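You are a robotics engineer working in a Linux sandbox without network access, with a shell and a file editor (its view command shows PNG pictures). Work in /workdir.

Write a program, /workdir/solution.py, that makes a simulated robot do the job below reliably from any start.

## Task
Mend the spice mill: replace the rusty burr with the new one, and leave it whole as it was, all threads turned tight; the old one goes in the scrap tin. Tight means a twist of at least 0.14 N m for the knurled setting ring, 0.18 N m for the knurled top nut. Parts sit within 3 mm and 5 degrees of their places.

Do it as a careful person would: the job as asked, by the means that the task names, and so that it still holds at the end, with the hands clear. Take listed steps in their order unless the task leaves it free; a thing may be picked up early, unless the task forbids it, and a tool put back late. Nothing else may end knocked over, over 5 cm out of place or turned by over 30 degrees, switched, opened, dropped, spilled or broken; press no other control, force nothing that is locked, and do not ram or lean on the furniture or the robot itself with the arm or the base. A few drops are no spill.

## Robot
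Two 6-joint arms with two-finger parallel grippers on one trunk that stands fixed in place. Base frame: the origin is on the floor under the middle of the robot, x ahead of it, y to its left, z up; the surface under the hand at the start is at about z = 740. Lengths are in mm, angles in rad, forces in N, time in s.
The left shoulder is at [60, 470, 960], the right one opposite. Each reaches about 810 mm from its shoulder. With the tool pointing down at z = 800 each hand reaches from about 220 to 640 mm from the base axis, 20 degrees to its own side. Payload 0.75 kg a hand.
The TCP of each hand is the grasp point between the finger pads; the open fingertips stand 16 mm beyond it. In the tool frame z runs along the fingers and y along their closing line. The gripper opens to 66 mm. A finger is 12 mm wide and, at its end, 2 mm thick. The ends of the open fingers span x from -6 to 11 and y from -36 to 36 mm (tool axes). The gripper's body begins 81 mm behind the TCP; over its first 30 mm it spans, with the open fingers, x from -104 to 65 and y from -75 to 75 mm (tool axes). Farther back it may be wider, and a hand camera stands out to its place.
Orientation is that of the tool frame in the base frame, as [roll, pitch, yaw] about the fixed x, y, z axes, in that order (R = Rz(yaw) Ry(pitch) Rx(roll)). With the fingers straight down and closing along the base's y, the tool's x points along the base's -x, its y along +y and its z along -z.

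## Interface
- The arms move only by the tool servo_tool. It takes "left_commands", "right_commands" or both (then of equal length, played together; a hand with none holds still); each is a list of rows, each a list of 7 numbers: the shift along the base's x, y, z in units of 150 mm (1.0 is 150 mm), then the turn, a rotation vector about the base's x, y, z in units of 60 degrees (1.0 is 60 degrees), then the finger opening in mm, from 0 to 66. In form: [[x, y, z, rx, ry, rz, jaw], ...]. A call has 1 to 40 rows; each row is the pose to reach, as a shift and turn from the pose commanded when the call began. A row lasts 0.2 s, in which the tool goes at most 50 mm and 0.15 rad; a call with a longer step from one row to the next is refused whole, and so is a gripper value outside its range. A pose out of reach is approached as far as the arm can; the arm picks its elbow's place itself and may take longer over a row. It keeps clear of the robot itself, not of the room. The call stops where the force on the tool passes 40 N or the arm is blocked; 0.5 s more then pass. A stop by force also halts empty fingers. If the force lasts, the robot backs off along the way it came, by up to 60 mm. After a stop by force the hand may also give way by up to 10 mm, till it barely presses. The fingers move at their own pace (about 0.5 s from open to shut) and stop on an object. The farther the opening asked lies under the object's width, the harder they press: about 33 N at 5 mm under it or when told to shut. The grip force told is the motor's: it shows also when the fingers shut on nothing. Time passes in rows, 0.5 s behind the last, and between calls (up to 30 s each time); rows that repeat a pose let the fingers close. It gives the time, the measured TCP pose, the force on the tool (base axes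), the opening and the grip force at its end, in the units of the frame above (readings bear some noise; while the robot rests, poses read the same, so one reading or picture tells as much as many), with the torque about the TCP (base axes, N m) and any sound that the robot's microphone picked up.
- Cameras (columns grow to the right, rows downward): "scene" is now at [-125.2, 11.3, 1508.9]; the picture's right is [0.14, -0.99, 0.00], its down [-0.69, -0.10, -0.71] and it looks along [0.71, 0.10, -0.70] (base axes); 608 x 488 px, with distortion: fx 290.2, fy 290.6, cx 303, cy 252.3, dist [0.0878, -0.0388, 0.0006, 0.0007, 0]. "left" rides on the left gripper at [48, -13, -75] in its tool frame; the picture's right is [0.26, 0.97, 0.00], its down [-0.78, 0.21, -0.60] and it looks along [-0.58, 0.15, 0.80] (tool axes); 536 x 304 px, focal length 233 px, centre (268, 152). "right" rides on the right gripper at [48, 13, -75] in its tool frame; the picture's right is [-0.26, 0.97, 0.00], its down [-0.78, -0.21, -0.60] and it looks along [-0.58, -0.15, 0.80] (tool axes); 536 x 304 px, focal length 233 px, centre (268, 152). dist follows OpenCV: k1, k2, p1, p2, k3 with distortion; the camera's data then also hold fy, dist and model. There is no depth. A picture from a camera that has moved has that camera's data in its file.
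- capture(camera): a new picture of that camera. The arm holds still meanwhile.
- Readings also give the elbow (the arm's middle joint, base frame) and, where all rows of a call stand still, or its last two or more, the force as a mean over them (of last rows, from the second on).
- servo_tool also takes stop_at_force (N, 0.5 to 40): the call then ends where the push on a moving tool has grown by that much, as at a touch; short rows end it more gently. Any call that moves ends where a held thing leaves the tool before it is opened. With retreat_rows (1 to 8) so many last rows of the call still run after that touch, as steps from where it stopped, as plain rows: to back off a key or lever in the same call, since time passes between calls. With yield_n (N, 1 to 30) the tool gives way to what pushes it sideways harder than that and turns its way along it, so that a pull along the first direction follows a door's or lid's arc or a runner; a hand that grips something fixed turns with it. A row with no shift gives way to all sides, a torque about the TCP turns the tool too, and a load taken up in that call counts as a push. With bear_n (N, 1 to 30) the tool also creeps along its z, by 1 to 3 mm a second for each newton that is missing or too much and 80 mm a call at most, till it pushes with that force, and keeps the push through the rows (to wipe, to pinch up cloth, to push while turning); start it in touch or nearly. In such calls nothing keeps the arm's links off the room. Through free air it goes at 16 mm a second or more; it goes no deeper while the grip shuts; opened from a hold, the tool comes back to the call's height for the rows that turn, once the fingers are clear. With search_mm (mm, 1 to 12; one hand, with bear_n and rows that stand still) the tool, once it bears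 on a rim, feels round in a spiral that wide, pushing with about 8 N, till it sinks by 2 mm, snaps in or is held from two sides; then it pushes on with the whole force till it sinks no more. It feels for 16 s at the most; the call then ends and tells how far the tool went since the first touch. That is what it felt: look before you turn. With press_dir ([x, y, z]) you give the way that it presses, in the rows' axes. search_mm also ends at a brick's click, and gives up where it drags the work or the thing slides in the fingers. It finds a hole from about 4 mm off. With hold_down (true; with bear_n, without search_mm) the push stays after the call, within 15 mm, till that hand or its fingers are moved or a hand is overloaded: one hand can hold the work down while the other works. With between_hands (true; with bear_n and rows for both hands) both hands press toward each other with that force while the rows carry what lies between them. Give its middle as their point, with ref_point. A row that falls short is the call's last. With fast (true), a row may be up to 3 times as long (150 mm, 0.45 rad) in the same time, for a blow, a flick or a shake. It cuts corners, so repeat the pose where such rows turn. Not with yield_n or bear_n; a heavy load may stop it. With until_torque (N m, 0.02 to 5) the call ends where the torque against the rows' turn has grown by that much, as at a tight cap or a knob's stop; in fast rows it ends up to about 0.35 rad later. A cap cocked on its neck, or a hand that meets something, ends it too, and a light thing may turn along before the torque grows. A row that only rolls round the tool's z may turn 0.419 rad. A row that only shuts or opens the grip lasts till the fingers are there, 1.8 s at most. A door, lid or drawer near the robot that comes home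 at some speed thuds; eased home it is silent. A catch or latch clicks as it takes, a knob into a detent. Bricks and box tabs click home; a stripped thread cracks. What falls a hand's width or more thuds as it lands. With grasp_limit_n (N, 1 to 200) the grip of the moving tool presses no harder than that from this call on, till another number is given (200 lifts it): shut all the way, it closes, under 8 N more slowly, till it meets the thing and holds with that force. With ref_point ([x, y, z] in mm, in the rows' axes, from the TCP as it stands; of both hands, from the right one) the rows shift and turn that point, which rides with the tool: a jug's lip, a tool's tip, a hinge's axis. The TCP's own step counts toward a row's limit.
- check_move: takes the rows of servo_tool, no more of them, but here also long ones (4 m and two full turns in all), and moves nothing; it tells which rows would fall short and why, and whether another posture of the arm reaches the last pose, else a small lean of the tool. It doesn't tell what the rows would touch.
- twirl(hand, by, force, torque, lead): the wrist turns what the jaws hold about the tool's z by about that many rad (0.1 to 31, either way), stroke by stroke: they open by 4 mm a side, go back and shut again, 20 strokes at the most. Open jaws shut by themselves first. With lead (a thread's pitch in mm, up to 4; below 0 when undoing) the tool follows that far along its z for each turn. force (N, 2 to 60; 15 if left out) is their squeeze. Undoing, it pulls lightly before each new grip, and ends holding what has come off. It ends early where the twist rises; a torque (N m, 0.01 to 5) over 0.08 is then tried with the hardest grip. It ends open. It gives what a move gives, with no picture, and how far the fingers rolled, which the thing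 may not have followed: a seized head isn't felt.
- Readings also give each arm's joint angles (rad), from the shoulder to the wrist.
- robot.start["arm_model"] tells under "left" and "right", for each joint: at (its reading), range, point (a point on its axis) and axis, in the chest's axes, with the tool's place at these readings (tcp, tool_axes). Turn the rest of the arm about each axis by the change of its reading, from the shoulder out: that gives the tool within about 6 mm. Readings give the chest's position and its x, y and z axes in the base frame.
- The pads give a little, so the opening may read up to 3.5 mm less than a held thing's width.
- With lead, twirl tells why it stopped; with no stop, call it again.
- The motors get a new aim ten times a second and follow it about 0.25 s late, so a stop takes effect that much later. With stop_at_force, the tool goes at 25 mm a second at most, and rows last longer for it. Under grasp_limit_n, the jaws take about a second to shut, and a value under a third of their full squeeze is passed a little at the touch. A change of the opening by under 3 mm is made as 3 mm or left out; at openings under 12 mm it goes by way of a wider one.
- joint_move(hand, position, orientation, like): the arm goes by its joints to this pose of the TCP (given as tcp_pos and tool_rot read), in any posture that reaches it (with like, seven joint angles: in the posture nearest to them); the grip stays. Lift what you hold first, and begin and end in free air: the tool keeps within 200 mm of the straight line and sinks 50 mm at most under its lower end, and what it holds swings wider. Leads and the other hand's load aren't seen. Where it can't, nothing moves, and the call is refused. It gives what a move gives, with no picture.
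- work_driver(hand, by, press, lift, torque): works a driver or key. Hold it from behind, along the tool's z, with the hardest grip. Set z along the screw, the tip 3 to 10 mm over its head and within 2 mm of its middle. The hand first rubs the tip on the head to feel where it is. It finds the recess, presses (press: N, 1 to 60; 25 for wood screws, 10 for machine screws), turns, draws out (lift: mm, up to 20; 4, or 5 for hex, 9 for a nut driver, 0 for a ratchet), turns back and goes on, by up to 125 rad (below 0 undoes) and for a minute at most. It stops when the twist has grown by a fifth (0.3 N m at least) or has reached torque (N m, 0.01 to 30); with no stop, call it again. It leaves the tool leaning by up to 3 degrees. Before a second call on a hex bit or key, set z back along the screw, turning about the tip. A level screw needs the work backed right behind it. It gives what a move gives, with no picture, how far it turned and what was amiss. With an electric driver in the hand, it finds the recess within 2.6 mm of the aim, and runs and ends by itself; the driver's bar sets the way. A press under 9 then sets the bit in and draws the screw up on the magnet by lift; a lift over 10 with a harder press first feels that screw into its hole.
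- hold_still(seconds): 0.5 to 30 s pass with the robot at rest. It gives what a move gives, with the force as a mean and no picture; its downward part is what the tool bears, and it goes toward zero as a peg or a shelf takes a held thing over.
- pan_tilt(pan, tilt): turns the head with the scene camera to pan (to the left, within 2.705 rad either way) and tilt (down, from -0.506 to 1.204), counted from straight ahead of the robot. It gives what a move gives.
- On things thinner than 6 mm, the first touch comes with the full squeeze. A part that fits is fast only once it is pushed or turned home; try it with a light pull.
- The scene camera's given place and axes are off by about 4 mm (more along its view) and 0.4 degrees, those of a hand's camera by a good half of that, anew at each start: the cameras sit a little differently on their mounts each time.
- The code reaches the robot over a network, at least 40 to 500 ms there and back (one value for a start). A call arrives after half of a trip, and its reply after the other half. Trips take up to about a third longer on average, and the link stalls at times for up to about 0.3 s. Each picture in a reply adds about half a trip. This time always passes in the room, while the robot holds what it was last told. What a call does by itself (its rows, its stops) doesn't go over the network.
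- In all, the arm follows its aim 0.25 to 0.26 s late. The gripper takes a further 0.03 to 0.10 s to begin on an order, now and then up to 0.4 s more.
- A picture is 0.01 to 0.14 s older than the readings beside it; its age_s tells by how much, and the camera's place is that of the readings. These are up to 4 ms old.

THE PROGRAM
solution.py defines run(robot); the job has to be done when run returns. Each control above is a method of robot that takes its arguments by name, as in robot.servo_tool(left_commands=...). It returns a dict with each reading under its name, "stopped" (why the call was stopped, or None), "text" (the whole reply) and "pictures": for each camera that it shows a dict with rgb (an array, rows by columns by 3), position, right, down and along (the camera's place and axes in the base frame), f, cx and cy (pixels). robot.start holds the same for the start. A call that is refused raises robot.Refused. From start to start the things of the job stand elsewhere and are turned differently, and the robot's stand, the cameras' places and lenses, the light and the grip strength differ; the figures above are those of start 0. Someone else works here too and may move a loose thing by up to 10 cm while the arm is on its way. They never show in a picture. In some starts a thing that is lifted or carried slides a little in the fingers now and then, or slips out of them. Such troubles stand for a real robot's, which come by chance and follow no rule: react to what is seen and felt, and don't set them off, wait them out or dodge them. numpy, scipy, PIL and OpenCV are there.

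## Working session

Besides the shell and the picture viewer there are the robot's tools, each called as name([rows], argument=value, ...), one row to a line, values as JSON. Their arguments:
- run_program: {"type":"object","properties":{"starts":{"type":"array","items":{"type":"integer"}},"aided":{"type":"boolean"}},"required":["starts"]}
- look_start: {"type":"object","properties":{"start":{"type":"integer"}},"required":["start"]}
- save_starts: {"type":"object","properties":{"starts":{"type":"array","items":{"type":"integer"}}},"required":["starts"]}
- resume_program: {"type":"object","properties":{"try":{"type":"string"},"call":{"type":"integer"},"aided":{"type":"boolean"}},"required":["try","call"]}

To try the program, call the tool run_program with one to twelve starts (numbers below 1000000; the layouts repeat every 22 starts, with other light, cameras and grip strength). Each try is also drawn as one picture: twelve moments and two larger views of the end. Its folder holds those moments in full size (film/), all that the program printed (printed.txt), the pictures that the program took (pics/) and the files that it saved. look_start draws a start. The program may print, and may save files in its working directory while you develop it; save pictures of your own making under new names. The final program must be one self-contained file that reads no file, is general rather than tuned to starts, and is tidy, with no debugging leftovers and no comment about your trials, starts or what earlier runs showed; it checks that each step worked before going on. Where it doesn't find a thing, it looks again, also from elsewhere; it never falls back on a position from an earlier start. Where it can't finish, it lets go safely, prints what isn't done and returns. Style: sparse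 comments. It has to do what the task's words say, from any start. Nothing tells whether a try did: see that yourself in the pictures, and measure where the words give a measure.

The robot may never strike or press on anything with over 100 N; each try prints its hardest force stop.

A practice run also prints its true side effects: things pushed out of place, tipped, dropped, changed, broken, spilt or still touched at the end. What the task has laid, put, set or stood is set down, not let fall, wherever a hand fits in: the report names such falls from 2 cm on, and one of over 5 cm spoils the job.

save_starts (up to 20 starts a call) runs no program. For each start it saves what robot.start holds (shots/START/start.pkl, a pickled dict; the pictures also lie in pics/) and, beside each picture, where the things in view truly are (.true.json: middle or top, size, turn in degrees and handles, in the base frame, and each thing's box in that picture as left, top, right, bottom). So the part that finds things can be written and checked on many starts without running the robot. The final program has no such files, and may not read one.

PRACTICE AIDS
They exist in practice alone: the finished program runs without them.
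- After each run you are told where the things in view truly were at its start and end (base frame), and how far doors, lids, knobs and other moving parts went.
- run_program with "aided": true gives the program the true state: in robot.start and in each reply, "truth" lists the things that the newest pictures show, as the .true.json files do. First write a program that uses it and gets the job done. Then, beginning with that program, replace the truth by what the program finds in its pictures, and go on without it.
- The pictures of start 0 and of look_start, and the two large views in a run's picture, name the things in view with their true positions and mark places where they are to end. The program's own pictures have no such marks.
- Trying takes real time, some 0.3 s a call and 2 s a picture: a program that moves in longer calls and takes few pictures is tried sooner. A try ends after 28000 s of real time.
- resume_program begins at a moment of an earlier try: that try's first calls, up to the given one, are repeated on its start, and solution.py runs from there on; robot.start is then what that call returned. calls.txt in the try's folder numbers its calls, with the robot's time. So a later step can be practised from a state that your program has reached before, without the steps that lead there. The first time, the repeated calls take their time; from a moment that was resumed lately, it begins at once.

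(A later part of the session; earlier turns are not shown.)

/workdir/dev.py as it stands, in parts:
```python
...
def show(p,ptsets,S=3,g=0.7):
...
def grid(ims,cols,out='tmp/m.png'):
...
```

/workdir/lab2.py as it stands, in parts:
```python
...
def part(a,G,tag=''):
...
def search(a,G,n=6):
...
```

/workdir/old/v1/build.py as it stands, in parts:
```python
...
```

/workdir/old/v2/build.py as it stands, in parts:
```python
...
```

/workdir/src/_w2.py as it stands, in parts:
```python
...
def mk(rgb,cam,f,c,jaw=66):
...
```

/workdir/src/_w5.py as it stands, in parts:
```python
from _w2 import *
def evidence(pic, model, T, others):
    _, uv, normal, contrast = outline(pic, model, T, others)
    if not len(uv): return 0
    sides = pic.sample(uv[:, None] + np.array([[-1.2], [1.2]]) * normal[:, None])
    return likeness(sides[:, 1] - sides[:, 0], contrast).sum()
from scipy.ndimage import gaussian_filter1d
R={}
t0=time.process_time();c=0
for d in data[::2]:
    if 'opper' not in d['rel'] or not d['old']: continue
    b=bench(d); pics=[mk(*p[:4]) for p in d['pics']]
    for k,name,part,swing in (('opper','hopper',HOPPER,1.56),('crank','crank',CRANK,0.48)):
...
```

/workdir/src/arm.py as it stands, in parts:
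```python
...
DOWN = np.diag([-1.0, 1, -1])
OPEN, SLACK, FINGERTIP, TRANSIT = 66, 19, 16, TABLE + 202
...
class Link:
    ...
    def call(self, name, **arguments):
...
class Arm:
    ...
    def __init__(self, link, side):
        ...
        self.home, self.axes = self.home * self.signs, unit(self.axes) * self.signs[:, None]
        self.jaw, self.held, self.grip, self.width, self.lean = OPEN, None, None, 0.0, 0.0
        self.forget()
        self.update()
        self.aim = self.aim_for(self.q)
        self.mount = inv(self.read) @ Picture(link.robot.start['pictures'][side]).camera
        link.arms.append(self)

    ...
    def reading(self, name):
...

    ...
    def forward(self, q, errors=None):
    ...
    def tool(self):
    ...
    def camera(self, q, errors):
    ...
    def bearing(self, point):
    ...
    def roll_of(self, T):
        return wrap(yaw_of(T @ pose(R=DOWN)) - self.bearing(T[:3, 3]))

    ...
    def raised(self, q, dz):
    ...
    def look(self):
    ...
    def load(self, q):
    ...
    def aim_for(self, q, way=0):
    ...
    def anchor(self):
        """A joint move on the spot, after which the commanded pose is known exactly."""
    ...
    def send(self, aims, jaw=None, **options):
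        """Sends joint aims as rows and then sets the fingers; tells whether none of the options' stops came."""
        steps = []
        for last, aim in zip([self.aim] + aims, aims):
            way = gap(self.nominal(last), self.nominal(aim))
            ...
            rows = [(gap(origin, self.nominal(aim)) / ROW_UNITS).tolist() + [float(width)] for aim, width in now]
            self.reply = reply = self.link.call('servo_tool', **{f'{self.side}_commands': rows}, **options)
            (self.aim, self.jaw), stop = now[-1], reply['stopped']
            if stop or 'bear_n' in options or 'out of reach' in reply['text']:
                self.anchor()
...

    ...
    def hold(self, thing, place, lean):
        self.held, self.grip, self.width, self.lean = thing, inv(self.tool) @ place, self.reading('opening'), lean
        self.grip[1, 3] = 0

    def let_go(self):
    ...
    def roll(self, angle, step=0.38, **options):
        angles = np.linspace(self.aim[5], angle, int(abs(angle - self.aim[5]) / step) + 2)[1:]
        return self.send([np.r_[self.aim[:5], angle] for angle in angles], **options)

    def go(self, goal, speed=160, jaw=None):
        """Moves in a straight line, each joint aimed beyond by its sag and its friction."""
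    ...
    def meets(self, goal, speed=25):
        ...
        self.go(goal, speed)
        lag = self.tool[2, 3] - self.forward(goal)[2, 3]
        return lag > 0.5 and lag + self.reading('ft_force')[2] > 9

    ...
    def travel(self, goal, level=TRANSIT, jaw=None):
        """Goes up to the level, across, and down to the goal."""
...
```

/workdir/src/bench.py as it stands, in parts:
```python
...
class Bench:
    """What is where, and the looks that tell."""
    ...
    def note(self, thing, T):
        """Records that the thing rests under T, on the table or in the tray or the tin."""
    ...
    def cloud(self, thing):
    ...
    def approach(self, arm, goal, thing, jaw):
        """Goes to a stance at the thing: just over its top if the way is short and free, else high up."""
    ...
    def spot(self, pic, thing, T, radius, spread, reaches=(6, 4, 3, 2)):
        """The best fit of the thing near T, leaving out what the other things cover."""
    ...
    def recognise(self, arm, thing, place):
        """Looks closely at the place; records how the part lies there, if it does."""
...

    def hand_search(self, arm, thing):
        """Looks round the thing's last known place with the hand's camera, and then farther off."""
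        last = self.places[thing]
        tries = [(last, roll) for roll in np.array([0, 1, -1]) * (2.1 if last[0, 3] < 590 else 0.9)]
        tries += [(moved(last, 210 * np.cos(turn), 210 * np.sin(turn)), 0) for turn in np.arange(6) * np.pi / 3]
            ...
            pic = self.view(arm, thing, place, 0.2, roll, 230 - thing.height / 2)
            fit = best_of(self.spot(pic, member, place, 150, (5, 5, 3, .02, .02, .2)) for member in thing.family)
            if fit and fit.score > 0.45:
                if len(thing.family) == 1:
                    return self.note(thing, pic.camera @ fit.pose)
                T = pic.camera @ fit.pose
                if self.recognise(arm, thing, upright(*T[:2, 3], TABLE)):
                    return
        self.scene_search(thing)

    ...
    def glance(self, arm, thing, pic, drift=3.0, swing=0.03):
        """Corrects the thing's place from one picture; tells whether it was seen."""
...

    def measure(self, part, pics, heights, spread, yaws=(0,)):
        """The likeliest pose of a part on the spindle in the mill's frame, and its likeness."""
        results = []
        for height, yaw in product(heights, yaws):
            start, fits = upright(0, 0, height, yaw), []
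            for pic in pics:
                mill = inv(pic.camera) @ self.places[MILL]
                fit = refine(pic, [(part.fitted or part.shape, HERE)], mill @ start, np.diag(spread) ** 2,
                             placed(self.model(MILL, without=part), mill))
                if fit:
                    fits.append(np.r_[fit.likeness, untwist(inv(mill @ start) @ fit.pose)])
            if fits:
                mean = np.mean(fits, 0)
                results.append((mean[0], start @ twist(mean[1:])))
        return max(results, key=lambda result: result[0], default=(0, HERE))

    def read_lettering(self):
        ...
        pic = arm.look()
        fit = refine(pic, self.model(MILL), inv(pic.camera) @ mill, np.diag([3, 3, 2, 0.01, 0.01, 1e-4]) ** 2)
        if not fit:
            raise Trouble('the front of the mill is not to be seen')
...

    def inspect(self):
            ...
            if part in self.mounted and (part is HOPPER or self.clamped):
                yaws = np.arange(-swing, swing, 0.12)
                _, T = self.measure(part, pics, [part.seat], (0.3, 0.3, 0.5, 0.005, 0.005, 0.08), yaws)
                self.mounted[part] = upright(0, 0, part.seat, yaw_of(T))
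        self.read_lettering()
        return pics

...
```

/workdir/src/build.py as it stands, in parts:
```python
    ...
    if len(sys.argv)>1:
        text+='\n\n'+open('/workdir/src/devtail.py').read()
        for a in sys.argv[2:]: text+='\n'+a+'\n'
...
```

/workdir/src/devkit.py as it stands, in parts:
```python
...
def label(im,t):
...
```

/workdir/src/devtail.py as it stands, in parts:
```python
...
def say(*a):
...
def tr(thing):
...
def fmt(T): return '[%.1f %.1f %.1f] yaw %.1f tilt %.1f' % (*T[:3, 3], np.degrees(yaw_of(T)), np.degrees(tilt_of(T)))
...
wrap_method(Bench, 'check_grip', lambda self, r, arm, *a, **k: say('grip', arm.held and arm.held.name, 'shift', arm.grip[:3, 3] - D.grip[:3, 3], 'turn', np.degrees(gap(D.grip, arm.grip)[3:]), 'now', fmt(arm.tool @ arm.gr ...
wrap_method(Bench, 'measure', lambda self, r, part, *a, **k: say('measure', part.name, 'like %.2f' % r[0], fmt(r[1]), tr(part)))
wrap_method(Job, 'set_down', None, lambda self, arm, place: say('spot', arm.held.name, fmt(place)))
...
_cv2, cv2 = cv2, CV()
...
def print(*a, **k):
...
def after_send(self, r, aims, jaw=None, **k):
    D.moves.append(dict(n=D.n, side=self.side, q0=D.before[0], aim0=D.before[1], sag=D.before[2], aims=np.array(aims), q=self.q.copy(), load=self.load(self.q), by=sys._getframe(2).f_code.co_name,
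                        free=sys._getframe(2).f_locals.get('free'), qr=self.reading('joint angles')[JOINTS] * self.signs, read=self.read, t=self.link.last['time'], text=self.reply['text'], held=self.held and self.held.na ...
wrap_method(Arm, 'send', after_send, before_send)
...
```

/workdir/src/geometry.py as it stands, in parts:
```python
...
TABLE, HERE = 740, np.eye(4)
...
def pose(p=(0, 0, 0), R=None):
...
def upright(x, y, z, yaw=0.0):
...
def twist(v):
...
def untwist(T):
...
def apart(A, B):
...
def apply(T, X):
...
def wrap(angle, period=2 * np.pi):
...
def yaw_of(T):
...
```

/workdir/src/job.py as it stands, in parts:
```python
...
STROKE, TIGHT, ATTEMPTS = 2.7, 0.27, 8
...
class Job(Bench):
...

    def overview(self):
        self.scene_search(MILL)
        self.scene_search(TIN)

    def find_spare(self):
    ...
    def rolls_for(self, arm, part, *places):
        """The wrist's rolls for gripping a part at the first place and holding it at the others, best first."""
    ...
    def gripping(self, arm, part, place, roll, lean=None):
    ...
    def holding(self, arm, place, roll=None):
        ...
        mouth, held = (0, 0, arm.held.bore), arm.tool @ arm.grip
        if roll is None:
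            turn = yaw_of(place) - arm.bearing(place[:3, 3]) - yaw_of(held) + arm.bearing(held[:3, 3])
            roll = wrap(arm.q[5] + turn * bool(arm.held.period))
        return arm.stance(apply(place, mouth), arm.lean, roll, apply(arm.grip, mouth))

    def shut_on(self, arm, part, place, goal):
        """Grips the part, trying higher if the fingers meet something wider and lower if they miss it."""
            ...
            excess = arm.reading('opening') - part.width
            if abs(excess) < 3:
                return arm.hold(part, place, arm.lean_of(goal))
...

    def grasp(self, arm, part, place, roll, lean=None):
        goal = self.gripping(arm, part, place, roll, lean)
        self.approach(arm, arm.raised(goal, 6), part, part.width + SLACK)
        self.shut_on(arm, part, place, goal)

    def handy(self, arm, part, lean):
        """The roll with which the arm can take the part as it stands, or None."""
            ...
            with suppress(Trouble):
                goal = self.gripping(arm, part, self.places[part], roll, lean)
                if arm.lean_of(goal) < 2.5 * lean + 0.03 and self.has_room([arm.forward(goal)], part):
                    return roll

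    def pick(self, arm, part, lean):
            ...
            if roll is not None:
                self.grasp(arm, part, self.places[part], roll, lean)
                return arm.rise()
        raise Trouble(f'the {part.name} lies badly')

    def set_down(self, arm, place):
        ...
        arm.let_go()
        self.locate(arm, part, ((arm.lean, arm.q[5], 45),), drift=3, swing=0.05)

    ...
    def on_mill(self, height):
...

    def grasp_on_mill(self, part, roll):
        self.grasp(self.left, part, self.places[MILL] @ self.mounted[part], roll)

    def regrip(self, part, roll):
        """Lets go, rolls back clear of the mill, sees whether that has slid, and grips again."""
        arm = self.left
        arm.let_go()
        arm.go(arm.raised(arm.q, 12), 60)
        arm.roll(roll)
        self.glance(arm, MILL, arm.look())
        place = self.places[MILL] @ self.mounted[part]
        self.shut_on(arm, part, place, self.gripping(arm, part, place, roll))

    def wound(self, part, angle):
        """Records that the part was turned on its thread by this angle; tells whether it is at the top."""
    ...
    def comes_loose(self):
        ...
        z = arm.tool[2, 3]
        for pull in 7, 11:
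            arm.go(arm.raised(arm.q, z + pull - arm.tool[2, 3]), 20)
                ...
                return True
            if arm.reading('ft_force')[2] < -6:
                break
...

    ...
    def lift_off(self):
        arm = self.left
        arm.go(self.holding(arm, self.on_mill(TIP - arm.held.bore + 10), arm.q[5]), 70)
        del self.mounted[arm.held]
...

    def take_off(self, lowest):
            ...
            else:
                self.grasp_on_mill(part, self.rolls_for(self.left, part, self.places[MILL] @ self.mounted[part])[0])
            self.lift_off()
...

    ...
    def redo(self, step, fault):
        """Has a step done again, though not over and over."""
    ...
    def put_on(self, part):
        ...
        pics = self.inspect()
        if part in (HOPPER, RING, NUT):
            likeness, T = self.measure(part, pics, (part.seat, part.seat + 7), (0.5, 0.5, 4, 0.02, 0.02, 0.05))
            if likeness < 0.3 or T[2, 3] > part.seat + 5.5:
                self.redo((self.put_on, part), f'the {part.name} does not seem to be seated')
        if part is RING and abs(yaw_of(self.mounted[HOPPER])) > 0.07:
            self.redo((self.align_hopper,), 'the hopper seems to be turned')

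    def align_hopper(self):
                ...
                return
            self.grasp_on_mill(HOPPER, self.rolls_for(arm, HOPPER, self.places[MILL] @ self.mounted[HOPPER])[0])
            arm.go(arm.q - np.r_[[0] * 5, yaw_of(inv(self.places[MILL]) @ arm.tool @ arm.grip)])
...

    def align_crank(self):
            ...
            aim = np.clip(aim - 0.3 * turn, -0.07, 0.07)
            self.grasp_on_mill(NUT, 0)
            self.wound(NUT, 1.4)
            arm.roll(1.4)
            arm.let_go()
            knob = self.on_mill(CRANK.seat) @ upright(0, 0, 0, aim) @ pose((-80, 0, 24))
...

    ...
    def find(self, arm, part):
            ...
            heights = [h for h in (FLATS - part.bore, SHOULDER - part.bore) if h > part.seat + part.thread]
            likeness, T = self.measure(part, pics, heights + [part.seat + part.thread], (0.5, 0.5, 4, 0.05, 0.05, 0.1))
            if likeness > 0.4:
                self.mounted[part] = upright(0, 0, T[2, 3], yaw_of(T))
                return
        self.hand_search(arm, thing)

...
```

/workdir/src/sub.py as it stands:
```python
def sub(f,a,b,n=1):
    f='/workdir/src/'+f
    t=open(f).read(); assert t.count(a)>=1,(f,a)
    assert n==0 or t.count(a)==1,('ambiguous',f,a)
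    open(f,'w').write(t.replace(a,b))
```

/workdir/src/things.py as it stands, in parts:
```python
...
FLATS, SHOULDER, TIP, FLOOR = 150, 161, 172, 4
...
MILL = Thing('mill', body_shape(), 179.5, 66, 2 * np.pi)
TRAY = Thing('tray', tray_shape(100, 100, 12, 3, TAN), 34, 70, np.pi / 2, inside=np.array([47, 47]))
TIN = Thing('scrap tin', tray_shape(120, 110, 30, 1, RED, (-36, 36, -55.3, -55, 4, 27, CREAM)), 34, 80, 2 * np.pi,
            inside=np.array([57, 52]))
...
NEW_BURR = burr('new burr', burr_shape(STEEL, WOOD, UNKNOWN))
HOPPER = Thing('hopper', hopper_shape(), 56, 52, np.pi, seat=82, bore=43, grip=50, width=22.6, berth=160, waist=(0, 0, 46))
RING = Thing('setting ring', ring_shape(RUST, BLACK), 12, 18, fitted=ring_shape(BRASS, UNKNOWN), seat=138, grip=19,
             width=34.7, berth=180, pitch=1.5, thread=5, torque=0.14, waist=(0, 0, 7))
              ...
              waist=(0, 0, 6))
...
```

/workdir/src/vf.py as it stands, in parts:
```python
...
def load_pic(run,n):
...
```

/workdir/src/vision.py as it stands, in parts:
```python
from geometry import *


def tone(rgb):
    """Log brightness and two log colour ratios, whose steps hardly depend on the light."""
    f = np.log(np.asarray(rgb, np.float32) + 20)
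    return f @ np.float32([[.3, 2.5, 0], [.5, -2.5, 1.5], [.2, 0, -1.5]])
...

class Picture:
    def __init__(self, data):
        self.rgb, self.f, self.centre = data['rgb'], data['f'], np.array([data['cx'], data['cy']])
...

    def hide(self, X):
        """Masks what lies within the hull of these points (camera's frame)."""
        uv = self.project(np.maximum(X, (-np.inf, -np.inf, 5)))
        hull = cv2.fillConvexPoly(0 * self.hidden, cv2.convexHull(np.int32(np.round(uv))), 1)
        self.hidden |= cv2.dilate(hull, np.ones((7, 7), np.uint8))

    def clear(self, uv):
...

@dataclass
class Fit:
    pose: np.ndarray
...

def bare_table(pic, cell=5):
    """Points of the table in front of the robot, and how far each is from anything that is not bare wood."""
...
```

```bash
cd /workdir/src; python - <<'E'
import glob,pickle,re,numpy as np
for d in sorted(glob.glob('/workdir/runs/038_start*')):
    L=[l for l in open(d+'/log.txt') if not l.startswith('    ')]
    M={m['n']:m for m in pickle.load(open(d+'/moves.pkl','rb'))}
    z=lambda l: float(re.search(r'p \[([^\]]*)\]',l)[1].split()[2]); F=lambda l: float(re.search(r'F \[([^\]]*)\]',l)[1].split()[2])
    out=[]
    for i,l in enumerate(L):
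        if 's loose' in l:
            j=i-1
            while re.match(r'\d+ ',L[j]) and (int(L[j].split()[4])<8): j-=1
            if not re.match(r'\d+ ',L[j]): continue
            k=j-1
            while not re.match(r'\d+ ',L[k]): k-=1
            out.append(l.split()[-1][0]+':'+','.join('%+.0f/%+.0f'%(z(x)-z(L[k]),F(x)) for x in L[j:i]))
    print(d[-2:],'  '.join(out))
E
```

```text
30 F:+5/+0,+6/-0,+7/-2,+5/+1
31 T:+1/+2,+8/-2  T:+1/-1,+5/-3,+8/-3  F:-2/+9,-1/-17,-1/-5
32 T:+2/-0,+12/-1  T:+2/+1,+10/-2
33 T:+1/-0,+10/-1  T:+2/+0,+6/-2,+9/-3  F:-2/+5,-0/-16,-1/-4  F:-2/+5,-1/-17,-1/-3  T:+0/+0,+6/-3  F:-1/+4,-1/-16,-1/-2
34 T:+0/+0,+12/-3  T:+2/+0,+6/-2  F:-2/+6,-0/-17,-1/-9  T:+1/+2,+8/-2  F:-2/+5,-1/-16,-1/-5  F:-1/+3,-0/-16,-1/-8  T:+1/+1,+10/-1  T:-2/-0,+7/-1  F:-1/+3,-0/-17,-1/-8  T:+1/-0,+9/-2  F:-1/+8,-0/-17,-1/-9
35 T:+0/-0,+3/-3,+7/-2  T:+1/+0,+9/-2
36 F:+4/+6,+5/-1,+8/-1,+4/+3  F:+1/-0,+1/-3,+1/-6,+1/+4
37 T:+2/-0,+8/-1  T:+2/+0,+8/-2  F:-2/+3,-1/-14,-2/-0  F:-1/+8,-1/-12,-1/+2
39 T:+1/+0,+8/-1  T:+1/+1,+6/-3  F:-1/+7,-0/-15,-1/-3  F:-1/+5,+0/-17,+0/-8  T:+1/+0,+8/-2  F:-1/+4,+0/-17,-0/-10  T:+2/+0,+10/-2  F:-1/+7,-0/-16,-1/-5  T:+1/-1,+10/-1  F:-1/+8,+1/-18,+0/-10
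40 T:+2/-1,+8/-2  T:+1/+2,+4/-3,+7/-2  F:-2/+3,-2/-15,-2/-8  T:-3/+1,+5/-2  F:-1/+7,-0/-16,-0/-8
41 T:+2/+0,+8/-1  T:+2/-0,+6/-2,+12/-3  F:-1/+5,-0/-18,-1/-1  F:-2/+7,-1/-17,-1/-6  T:+0/+0,+7/-2  F:-1/+10,-1/-17,-1/-6
43 T:+2/+1,+10/-1  T:+1/+3,+8/-2  F:-1/+6,-0/-15,-1/-6  F:-1/+2,-0/-14,-1/-6
```

```bash
cd /workdir/src; mkdir -p ../old/v3; cp geometry.py vision.py things.py arm.py bench.py job.py devtail.py ../old/v3/; cat > _e.py <<'E'
from sub import sub
# vision
sub('vision.py','''    def hide(self, X):
        """Masks what lies within the hull of these points (camera's frame)."""
        uv = self.project(np.maximum(X, (-np.inf, -np.inf, 5)))
        hull = cv2.fillConvexPoly(0 * self.hidden, cv2.convexHull(np.int32(np.round(uv))), 1)
        self.hidden |= cv2.dilate(hull, np.ones((7, 7), np.uint8))
''','''    def hull(self, X):
        """A mask of what lies within these points (camera's frame)."""
        uv = self.project(np.maximum(X, (-np.inf, -np.inf, 5)))
        return cv2.dilate(cv2.fillConvexPoly(0 * self.hidden, cv2.convexHull(np.int32(np.round(uv))), 1), disc(3))

    def hide(self, X):
        self.hidden |= self.hull(X)
''')
sub('vision.py','''class Picture:
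''','''def disc(radius):
    return cv2.getStructuringElement(cv2.MORPH_ELLIPSE, (2 * int(radius) + 1,) * 2)


class Picture:
''')
sub('vision.py','''@dataclass
class Fit:''','''def evidence(pic, model, T, others):
    """How many points of the model's outline the picture bears out."""
    _, uv, normal, contrast = outline(pic, model, T, others)
    if not len(uv):
        return 0
    sides = pic.sample(uv[:, None] + np.array([[-1.2], [1.2]]) * normal[:, None])
    return likeness(sides[:, 1] - sides[:, 0], contrast).sum()


@dataclass
class Fit:''')
t=open('vision.py').read(); i=t.index('def bare_table')
open('vision.py','w').write(t[:i]+'''def bare_wood(pic):
    """A mask of what has the table's commonest tone."""
    uv = pic.project(apply(inv(pic.camera), TABLE_POINTS))
    odd = (pic.tones - np.median(pic.sample(uv)[pic.clear(uv)], 0)) * (0.35, 1, 1)
    return cv2.medianBlur(np.uint8(norm(odd, axis=-1) < 0.3), 3)


def bare_table(pic):
    """Points of the table in front of the robot, and how far each is from anything that is not bare wood."""
    uv = pic.project(apply(inv(pic.camera), TABLE_POINTS))
    bare = cv2.remap(bare_wood(pic), np.float32(uv), None, cv2.INTER_NEAREST) & pic.clear(uv)
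    return TABLE_POINTS.reshape(-1, 3), CELL * cv2.distanceTransform(bare, cv2.DIST_L2, 5).ravel()
''')
sub('vision.py','''from geometry import *

''','''from geometry import *

CELL = 5
TABLE_POINTS = np.stack(np.meshgrid(np.arange(270.0, 800, CELL), np.arange(-400, 700, CELL), [TABLE]), -1)[:, :, 0]

''')
# arm
sub('arm.py',"self.jaw, self.held, self.grip, self.width, self.lean = OPEN, None, None, 0.0, 0.0","self.jaw, self.held, self.grip, self.width, self.lean, self.spin = OPEN, None, None, 0.0, 0.0, 0.0")
sub('arm.py','''        self.aim = self.aim_for(self.q)
        self.mount = inv(self.read) @ Picture(link.robot.start['pictures'][side]).camera
''','''        self.aim, self.mount = None, inv(self.read) @ Picture(link.robot.start['pictures'][side]).camera
''')
sub('arm.py','''        return wrap(yaw_of(T @ pose(R=DOWN)) - self.bearing(T[:3, 3]))''','''        R = T[:3, :3] @ DOWN
        return wrap(np.arctan2(R[1, 0] - R[0, 1], R[0, 0] + R[1, 1]) - self.bearing(T[:3, 3]))''')
sub('arm.py','''        steps = []
        for last, aim in zip''','''        if self.aim is None:
            self.anchor()
        steps = []
        for last, aim in zip''')
sub('arm.py',"self.reply = reply = self.link.call(","reply = self.link.call(")
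sub('devtail.py',"text=self.reply['text']","text=self.link.last['text']")
sub('arm.py',"if stop or 'bear_n' in options or 'out of reach' in reply['text']:","if stop or 'bear_n' in options or 'out of reach' in reply['text']:")
sub('arm.py','''        self.grip[1, 3] = 0
''','''        self.grip[1, 3], self.spin = 0, self.roll_of(self.tool)
''')
sub('arm.py','''        angles = np.linspace(self.aim[5], angle,''','''        self.spin = angle
        angles = np.linspace(self.aim[5], angle,''')
sub('arm.py','''        lag = self.tool[2, 3] - self.forward(goal)[2, 3]
        return lag > 0.5 and lag + self.reading('ft_force')[2] > 9''','''        lag, force = self.tool[2, 3] - self.forward(goal)[2, 3], self.reading('ft_force')[2]
        return force > 12 or (lag > 0.5 and lag + force > 9)''')
sub('arm.py','''        if self.aim is None:
            self.anchor()
''','')
sub('job.py','''    def overview(self):
''','''    def overview(self):
        for arm in self.link.arms:
            arm.anchor()
''')
sub('arm.py','''        self.aim, self.mount = None, inv(self.read) @ Picture(link.robot.start['pictures'][side]).camera
''','''        self.aim = self.aim_for(self.q)
        self.mount = inv(self.read) @ Picture(link.robot.start['pictures'][side]).camera
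''')
# job
sub('job.py','''        if roll is None:
            turn = yaw_of(place) - arm.bearing(place[:3, 3]) - yaw_of(held) + arm.bearing(held[:3, 3])
            roll = wrap(arm.q[5] + turn * bool(arm.held.period))
''','''        if roll is None:
            turn = yaw_of(place) - arm.bearing(place[:3, 3]) - yaw_of(held) + arm.bearing(held[:3, 3])
            roll = wrap(arm.roll_of(arm.tool) + turn) if arm.held.period else arm.spin
''')
sub('job.py',"if abs(excess) < 3:","if abs(excess) < 1.7:")
sub('job.py',"((arm.lean, arm.q[5], 45),)","((arm.lean, arm.roll_of(arm.tool), 45),)")
sub('job.py',"self.on_mill(TIP - arm.held.bore + 10), arm.q[5]), 70)","self.on_mill(TIP - arm.held.bore + 10), arm.spin), 70)")
sub('job.py','''    def grasp_on_mill(self, part, roll):
        self.grasp(self.left, part, self.places[MILL] @ self.mounted[part], roll)

    def regrip(self, part, roll):
        """Lets go, rolls back clear of the mill, sees whether that has slid, and grips again."""
        arm = self.left
        arm.let_go()
        arm.go(arm.raised(arm.q, 12), 60)
        arm.roll(roll)
        self.glance(arm, MILL, arm.look())
        place = self.places[MILL] @ self.mounted[part]
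        self.shut_on(arm, part, place, self.gripping(arm, part, place, roll))
''','''    def place_of(self, part):
        return self.places[MILL] @ self.mounted[part]

    def close_in(self, part, roll):
        """From just above the part, sees whether the mill has slid, and grips."""
        arm = self.left
        self.glance(arm, MILL, arm.look())
        self.shut_on(arm, part, self.place_of(part), self.gripping(arm, part, self.place_of(part), roll))

    def grasp_on_mill(self, part, roll=None):
        arm = self.left
        roll = self.rolls_for(arm, part, self.place_of(part))[0] if roll is None else roll
        arm.travel(arm.raised(self.gripping(arm, part, self.place_of(part), roll), 12), jaw=part.width + SLACK)
        self.close_in(part, roll)

    def regrip(self, part, roll):
        arm = self.left
        arm.let_go()
        arm.go(arm.raised(arm.q, 12), 60)
        arm.roll(roll)
        self.close_in(part, roll)
''')
sub('job.py','''    def grasp(self, arm, part, place, roll, lean=None):
        goal = self.gripping(arm, part, place, roll, lean)
        self.approach(arm, arm.raised(goal, 6), part, part.width + SLACK)
        self.shut_on(arm, part, place, goal)

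''','')
sub('job.py','''                self.grasp(arm, part, self.places[part], roll, lean)
''','''                goal = self.gripping(arm, part, self.places[part], roll, lean)
                self.approach(arm, arm.raised(goal, 6), part, part.width + SLACK)
                self.shut_on(arm, part, self.places[part], goal)
''')
sub('job.py',"self.grasp_on_mill(part, self.rolls_for(self.left, part, self.places[MILL] @ self.mounted[part])[0])","self.grasp_on_mill(part)")
sub('job.py',"self.grasp_on_mill(HOPPER, self.rolls_for(arm, HOPPER, self.places[MILL] @ self.mounted[HOPPER])[0])","self.grasp_on_mill(HOPPER)")
sub('job.py',"for pull in 7, 11:","for pull in 7, 11, 15, 19:")
sub('job.py',"if arm.reading('ft_force')[2] < -6:","if arm.reading('ft_force')[2] < -9:")
sub('job.py','''            self.grasp_on_mill(NUT, 0)
            self.wound(NUT, 1.4)
            arm.roll(1.4)
''','''            self.grasp_on_mill(NUT, -STROKE)
            self.wound(NUT, 1.4)
            arm.roll(1.4 - STROKE)
''')
sub('job.py','''        if part in (HOPPER, RING, NUT):
            likeness, T = self.measure(part, pics, (part.seat, part.seat + 7), (0.5, 0.5, 4, 0.02, 0.02, 0.05))
            if likeness < 0.3 or T[2, 3] > part.seat + 5.5:
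                self.redo((self.put_on, part), f'the {part.name} does not seem to be seated')
''','''        if part in (HOPPER, RING, NUT) and self.measure(part, pics, [part.seat], (0.5, 0.5, 1.5, 0.02, 0.02, 0.05))[0] < 0.3:
            self.redo((self.put_on, part), f'the {part.name} does not seem to be seated')
''')
# bench
sub('bench.py','''        fit = refine(pic, self.model(MILL), inv(pic.camera) @ mill, np.diag([3, 3, 2, 0.01, 0.01, 1e-4]) ** 2)
''','''        (body, *parts), T = self.model(MILL), inv(pic.camera) @ mill
        fit = refine(pic, [body], T, np.diag([3, 3, 2, 0.01, 0.01, 1e-4]) ** 2, placed(parts, T))
''')
sub('bench.py','''    def measure(self, part, pics, heights, spread, yaws=(0,)):
        """The likeliest pose of a part on the spindle in the mill's frame, and its likeness."""
        results = []
        for height, yaw in product(heights, yaws):
            start, fits = upright(0, 0, height, yaw), []
            for pic in pics:
                mill = inv(pic.camera) @ self.places[MILL]
                fit = refine(pic, [(part.fitted or part.shape, HERE)], mill @ start, np.diag(spread) ** 2,
                             placed(self.model(MILL, without=part), mill))
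                if fit:
                    fits.append(np.r_[fit.likeness, untwist(inv(mill @ start) @ fit.pose)])
            if fits:
                mean = np.mean(fits, 0)
                results.append((mean[0], start @ twist(mean[1:])))
        return max(results, key=lambda result: result[0], default=(0, HERE))
''','''    def on_spindle(self, pic, part, T):
        """The part's model, its pose T on the mill and the rest of the mill, in the camera's frame."""
        mill = inv(pic.camera) @ self.places[MILL]
        return [(part.fitted or part.shape, HERE)], mill @ T, placed(self.model(MILL, without=part), mill)

    def best_turn(self, part, pics, height, swing):
        """The part's pose on the spindle at this height, turned as the pictures show it."""
        poses = [upright(0, 0, height, yaw) for yaw in np.arange(-swing, swing + 0.01, 0.02)]
        return max(poses, key=lambda T: sum(evidence(pic, *self.on_spindle(pic, part, T)) for pic in pics))

    def measure(self, part, pics, T, spread):
        """How like the part the pictures are near its pose T on the spindle, and at which height."""
        fits = [(0, T[2, 3])] * len(pics)
        for i, pic in enumerate(pics):
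            model, start, others = self.on_spindle(pic, part, T)
            if fit := refine(pic, model, start, np.diag(spread) ** 2, others):
                fits[i] = fit.likeness, (T @ inv(start) @ fit.pose)[2, 3]
        return np.mean(fits, 0)
''')
sub('bench.py','''                yaws = np.arange(-swing, swing, 0.12)
                _, T = self.measure(part, pics, [part.seat], (0.3, 0.3, 0.5, 0.005, 0.005, 0.08), yaws)
                self.mounted[part] = upright(0, 0, part.seat, yaw_of(T))
''','''                self.mounted[part] = self.best_turn(part, pics, part.seat, swing)
''')
sub('job.py','''        if part in (HOPPER, RING, NUT) and self.measure(part, pics, [part.seat], (0.5, 0.5, 1.5, 0.02, 0.02, 0.05))[0] < 0.3:
            self.redo((self.put_on, part), f'the {part.name} does not seem to be seated')
''','''        if part in (HOPPER, RING, NUT):
            likeness, _ = self.measure(part, pics, self.mounted[part], (0.5, 0.5, 1.5, 0.02, 0.02, 0.05))
            if likeness < 0.3:
                self.redo((self.put_on, part), f'the {part.name} does not seem to be seated')
''')
sub('job.py','''            likeness, T = self.measure(part, pics, heights + [part.seat + part.thread], (0.5, 0.5, 4, 0.05, 0.05, 0.1))
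            if likeness > 0.4:
                self.mounted[part] = upright(0, 0, T[2, 3], yaw_of(T))
                return
''','''            poses = [self.best_turn(part, pics, h, part.period / 2) for h in heights + [part.seat + part.thread]]
            likeness, height, yaw = max((*self.measure(part, pics, T, (0.5, 0.5, 4, 0.05, 0.05, 0.1)), yaw_of(T)) for T in poses)
            if likeness > 0.4:
                self.mounted[part] = upright(0, 0, height, yaw)
                return
''')
sub('devtail.py',"say('measure', part.name, 'like %.2f' % r[0], fmt(r[1]), tr(part)))","say('measure', part.name, 'like %.2f height %.1f' % tuple(r), tr(part)))")
E
python _e.py; grep -n "approach" *.py | grep -v "^_"
```

```text
bench.py:93:    def approach(self, arm, goal, thing, jaw):
bench.py:104:        self.approach(arm, goal, thing, None if arm.held else OPEN)
job.py:121:                self.approach(arm, arm.raised(goal, 6), part, part.width + SLACK)
```

```bash
cd /workdir/src; cat > _e.py <<'E'
from sub import sub
sub('bench.py','''    def hand_search(self, arm, thing):
        """Looks round the thing's last known place with the hand's camera, and then farther off."""
        last = self.places[thing]
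''','''    def hide_clutter(self, pic, part, place):
        """Masks what is neither wood, tray nor tin, and too broad to be the part."""
        odd = 1 - bare_wood(pic)
        for box in {TRAY, TIN} & set(self.places):
            odd &= 1 - pic.hull(apply(inv(pic.camera), self.cloud(box)))
        size = (1.4 * (part.radius + part.middle) + 8) * pic.f / norm(place[:3, 3] - pic.camera[:3, 3])
        pic.hidden |= cv2.dilate(cv2.morphologyEx(odd, cv2.MORPH_OPEN, disc(size)), disc(4))

    def hand_search(self, arm, thing):
        """Looks round the thing's last known place with the hand's camera, and then farther off."""
        last, refuted = self.places[thing], []
''')
sub('bench.py','''            fit = best_of(self.spot(pic, member, place, 150, (5, 5, 3, .02, .02, .2)) for member in thing.family)
            if fit and fit.score > 0.45:
                if len(thing.family) == 1:
                    return self.note(thing, pic.camera @ fit.pose)
                T = pic.camera @ fit.pose
                if self.recognise(arm, thing, upright(*T[:2, 3], TABLE)):
                    return
''','''            if thing.width:
                self.hide_clutter(pic, thing.family[0], place)
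            for member in sorted(thing.family, key=lambda member: member is not thing):
                fit = self.spot(pic, member, place, 150, (5, 5, 3, .02, .02, .2))
                T = fit and pic.camera @ fit.pose
                if fit and fit.score > 0.45 and all(apart(T, other) > 25 for other in refuted):
                    if len(thing.family) == 1:
                        return self.note(thing, T)
                    if self.recognise(arm, thing, upright(*T[:2, 3], TABLE)):
                        return
                    refuted.append(T)
''')
E
python _e.py; cat > _w6.py <<'E'
from vf import *
from _w2 import mk, Bench
from bench import *
run='/workdir/runs/038_start31'
F={f[0]:f for f in pickle.load(open(run+'/fits.pkl','rb'))}
b=Bench.__new__(Bench); b.mounted={p:upright(0,0,p.seat) for p in (NEW_BURR,HOPPER,RING,CRANK)}
class L: arms=[]
b.link=L
b.places={MILL:upright(467.6,113.4,740,np.radians(-98.6)),NUT:upright(391,310,740),TIN:upright(676,-152,740)}
ims=[]
for n,place in ((628,(391,310)),(637,(391,310)),(650,(391,310)),(661,(601,310))):
    p=load_pic(run,n); pic=mk(p.rgb,F[n][1],p.f,p.centre); place=upright(*place,740)
    b.hide_clutter(pic,NUT,place)
    for m in NUT.family:
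        fit=b.spot(pic,m,place,150,(5,5,3,.02,.02,.2)); print(n,fit and (round(fit.score,2),(pic.camera@fit.pose)[:3,3]))
    im=pic.rgb.copy(); im[pic.hidden>0]=im[pic.hidden>0]//2+np.uint8((0,0,100)); ims.append(label(show(im,S=1)[::-1,::-1],str(n)))
grid(ims,2)
E
python _w6.py
```

```text
628 (np.float64(0.61), array([305.91, 295.56, 739.58]))
628 (np.float64(0.6), array([463.98, 200.06, 740.63]))
628 (np.float64(0.32), array([513.  , 206.43, 739.38]))
637 (np.float64(0.56), array([305.92, 294.38, 739.71]))
637 (np.float64(0.62), array([402.01, 524.44, 742.1 ]))
637 None
650 (np.float64(0.8), array([305.58, 295.16, 740.06]))
650 None
650 (np.float64(0.44), array([182.16, 275.86, 740.64]))
661 (np.float64(0.28), array([712.13, 342.27, 740.07]))
661 None
661 (np.float64(0.3), array([520.29, 268.61, 739.66]))
```

View /workdir/tmp/m.png

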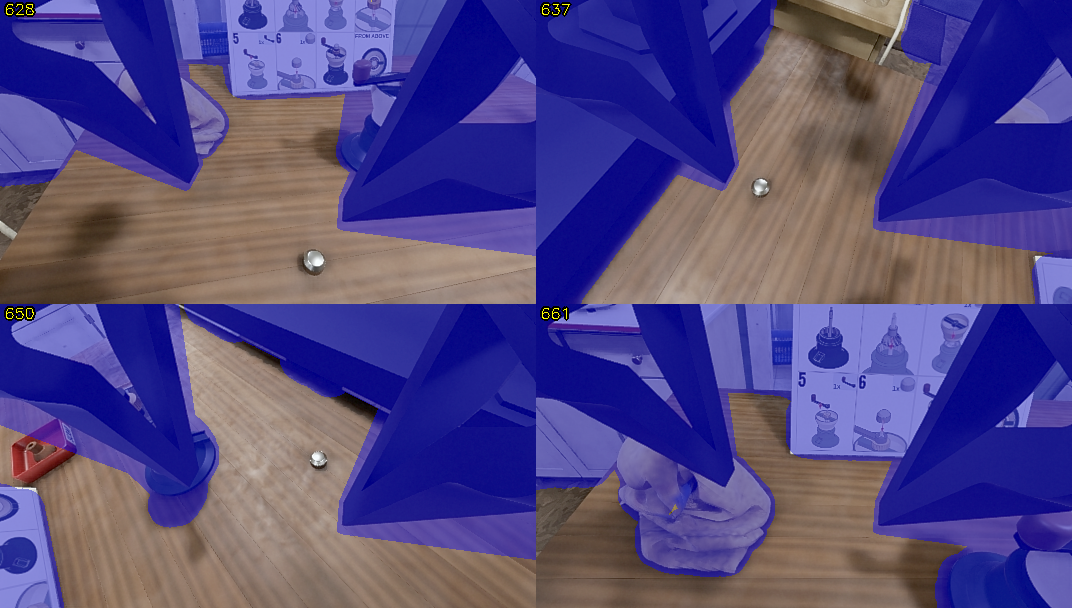

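```bash
cd /workdir; ls runs/038_start31/snap*step1[45]* runs/038_start32/snap*step10*; python src/build.py dev "RESUME='/workdir/runs/038_start31/snap_0616_step15.pkl'" "LOUD=('PRINT','FOUND','ERROR','recognise','inspected','measure')"
```

```text
runs/038_start31/snap_0578_step14.pkl
runs/038_start31/snap_0616_step15.pkl
runs/038_start32/snap_0385_step10.pkl
1806 lines
```

resume_program(try="038_start31", call=616, aided=true)

```text
start 31: the program ran to its end; ended at 1445 s after 177 calls; force stops 0; side effects: none; picture: runs/039_start31/film.png
truly, at the start (base frame, mm): spice mill body middle [469.0, 118.0, 826.0], turned -95.0 degrees; new burr middle [454.0, -152.0, 761.0], turned -109.0 degrees; mill hopper middle [470.0, 118.0, 850.0], turned -95.0 degrees; mill crank middle [473.0, 158.0, 907.0], turned -95.0 degrees; knurled setting ring middle [470.0, 118.0, 884.0], turned -95.0 degrees; knurled top nut middle [470.0, 118.0, 910.0], turned -95.0 degrees; rusty burr middle [470.0, 118.0, 827.0], turned -95.0 degrees; scrap tin top [671.0, -146.0, 744.0], turned -92.0 degrees; spare part tray middle [454.0, -152.0, 746.0], turned -109.0 degrees
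truly, at the end (base frame, mm): spice mill body middle [466.0, 116.0, 826.0], turned -98.0 degrees; new burr middle [467.0, 115.0, 827.0], turned -73.0 degrees; mill hopper middle [466.0, 115.0, 850.0], turned -98.0 degrees; mill crank middle [471.0, 155.0, 907.0], turned -96.0 degrees; knurled setting ring middle [466.0, 116.0, 884.0], turned 40.0 degrees; knurled top nut middle [466.0, 116.0, 910.0], turned -170.0 degrees; rusty burr middle [677.0, -143.0, 761.0], turned -144.0 degrees; scrap tin top [671.0, -146.0, 744.0], turned -92.0 degrees; small yellow t-shirt middle [612.0, 491.0, 774.0], its own corners (two of the hem, then the upper outer ends) [[612.0, 422.0, 742.0], [612.0, 479.0, 741.0], [706.0, 520.0, 741.0], [530.0, 432.0, 745.0]], the middle of its top edge [617.0, 582.0, 741.0], 21% lying open; spare part tray middle [453.0, -153.0, 746.0], turned -109.0 degrees
#633 1144s recognise True top nut TRUE#633 [304.0, 295.0] foot 740.0 yaw -140.0 tilt 0
#730 1339s inspected [467.1 112.9 740.0] yaw -97.9 tilt 0.0 hopper 0.0 crank -6.9 match 0.85 TRUE#730 [466.0, 116.0] foot 740.0 yaw -98.0 tilt 0 rel opper 0  ring 138 crank -6 p nut -71
#730 1339s measure top nut like 0.66 height 161.4 TRUE#730 [466.0, 116.0] foot 901.0 yaw -169.0 tilt 0
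#740 1358s inspected [467.0 112.8 740.0] yaw -98.6 tilt 0.0 hopper -0.3 crank -6.0 match 0.87 TRUE#740 [466.0, 116.0] foot 740.0 yaw -98.0 tilt 0 rel opper 0  ring 138 crank -6 p nut -71
#787 1434s inspected [467.4 113.0 740.0] yaw -100.1 tilt 0.0 hopper 0.9 crank 3.2 match 0.82 TRUE#787 [466.0, 116.0] foot 740.0 yaw -98.0 tilt 0 rel opper 0  ring 138 crank 2 p nut -72
#793 1445s PRINT The mill is mended.
```

```bash
cd /workdir; python src/build.py dev "STOP=11" "RESUME='/workdir/runs/038_start32/snap_0385_step10.pkl'" "LOUD=('PRINT','FOUND','ERROR','slid','grip','feel')"
```

```text
1808 lines
```

resume_program(try="038_start32", call=385, aided=true)

```text
start 32: the program ran to its end; ended at 708 s after 33 calls; force stops 0; side effects: none; picture: runs/040_start32/film.png
truly, at the start (base frame, mm): spice mill body middle [455.0, 133.0, 826.0], turned -97.0 degrees; new burr middle [481.0, -171.0, 761.0], turned -72.0 degrees; mill hopper middle [456.0, 133.0, 850.0], turned -97.0 degrees; mill crank middle [461.0, 173.0, 907.0], turned -97.0 degrees; knurled setting ring middle [456.0, 133.0, 884.0], turned -97.0 degrees; knurled top nut middle [456.0, 133.0, 910.0], turned -97.0 degrees; rusty burr middle [456.0, 133.0, 827.0], turned -97.0 degrees; scrap tin top [688.0, -143.0, 744.0], turned -106.0 degrees; spare part tray middle [481.0, -171.0, 746.0], turned -72.0 degrees
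truly, at the end (base frame, mm): spice mill body middle [456.0, 133.0, 826.0], turned -97.0 degrees; new burr middle [456.0, 134.0, 827.0], turned -18.0 degrees; mill hopper middle [505.0, 291.0, 768.0], turned -88.0 degrees; mill crank middle [408.0, 455.0, 756.0], turned -71.0 degrees; knurled setting ring middle [316.0, 239.0, 746.0], turned 55.0 degrees; knurled top nut middle [371.0, 323.0, 749.0], turned -112.0 degrees; rusty burr middle [692.0, -143.0, 761.0], turned -176.0 degrees; scrap tin top [688.0, -143.0, 744.0], turned -106.0 degrees; spare part tray middle [482.0, -170.0, 746.0], turned -72.0 degrees; small yellow t-shirt middle [612.0, 491.0, 774.0], its own corners (two of the hem, then the upper outer ends) [[612.0, 422.0, 742.0], [612.0, 479.0, 741.0], [706.0, 520.0, 741.0], [530.0, 432.0, 745.0]], the middle of its top edge [617.0, 582.0, 741.0], 21% lying open
#399 669s grip new burr shift [-2.17  0.06  0.35] turn [ 0.11 -0.59 -0.  ] now [460.4 141.7 937.5] yaw 64.7 tilt 1.2 TRUE#399 [459.0, 140.0] foot 939.0 yaw -28.0 tilt 0
#406 690s feel True height 140.0
#408 694s slid down new burr height error -1.9 F [ 0.9 -1.   5.7]
```

```bash
cd /workdir; python src/build.py dev; cat src/_end.py
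```

```text
1802 lines
import sys,glob,json,os,re
def wrapd(a,p=360): return (a+p/2)%p-p/2
for d in sorted(glob.glob('/workdir/runs/%s_start*'%sys.argv[1])):
    fs=sorted(glob.glob(d+'/pics/*.true.json'),key=lambda f:int(os.path.basename(f).split('_')[0]))
    print(d[-8:],len(fs))
```

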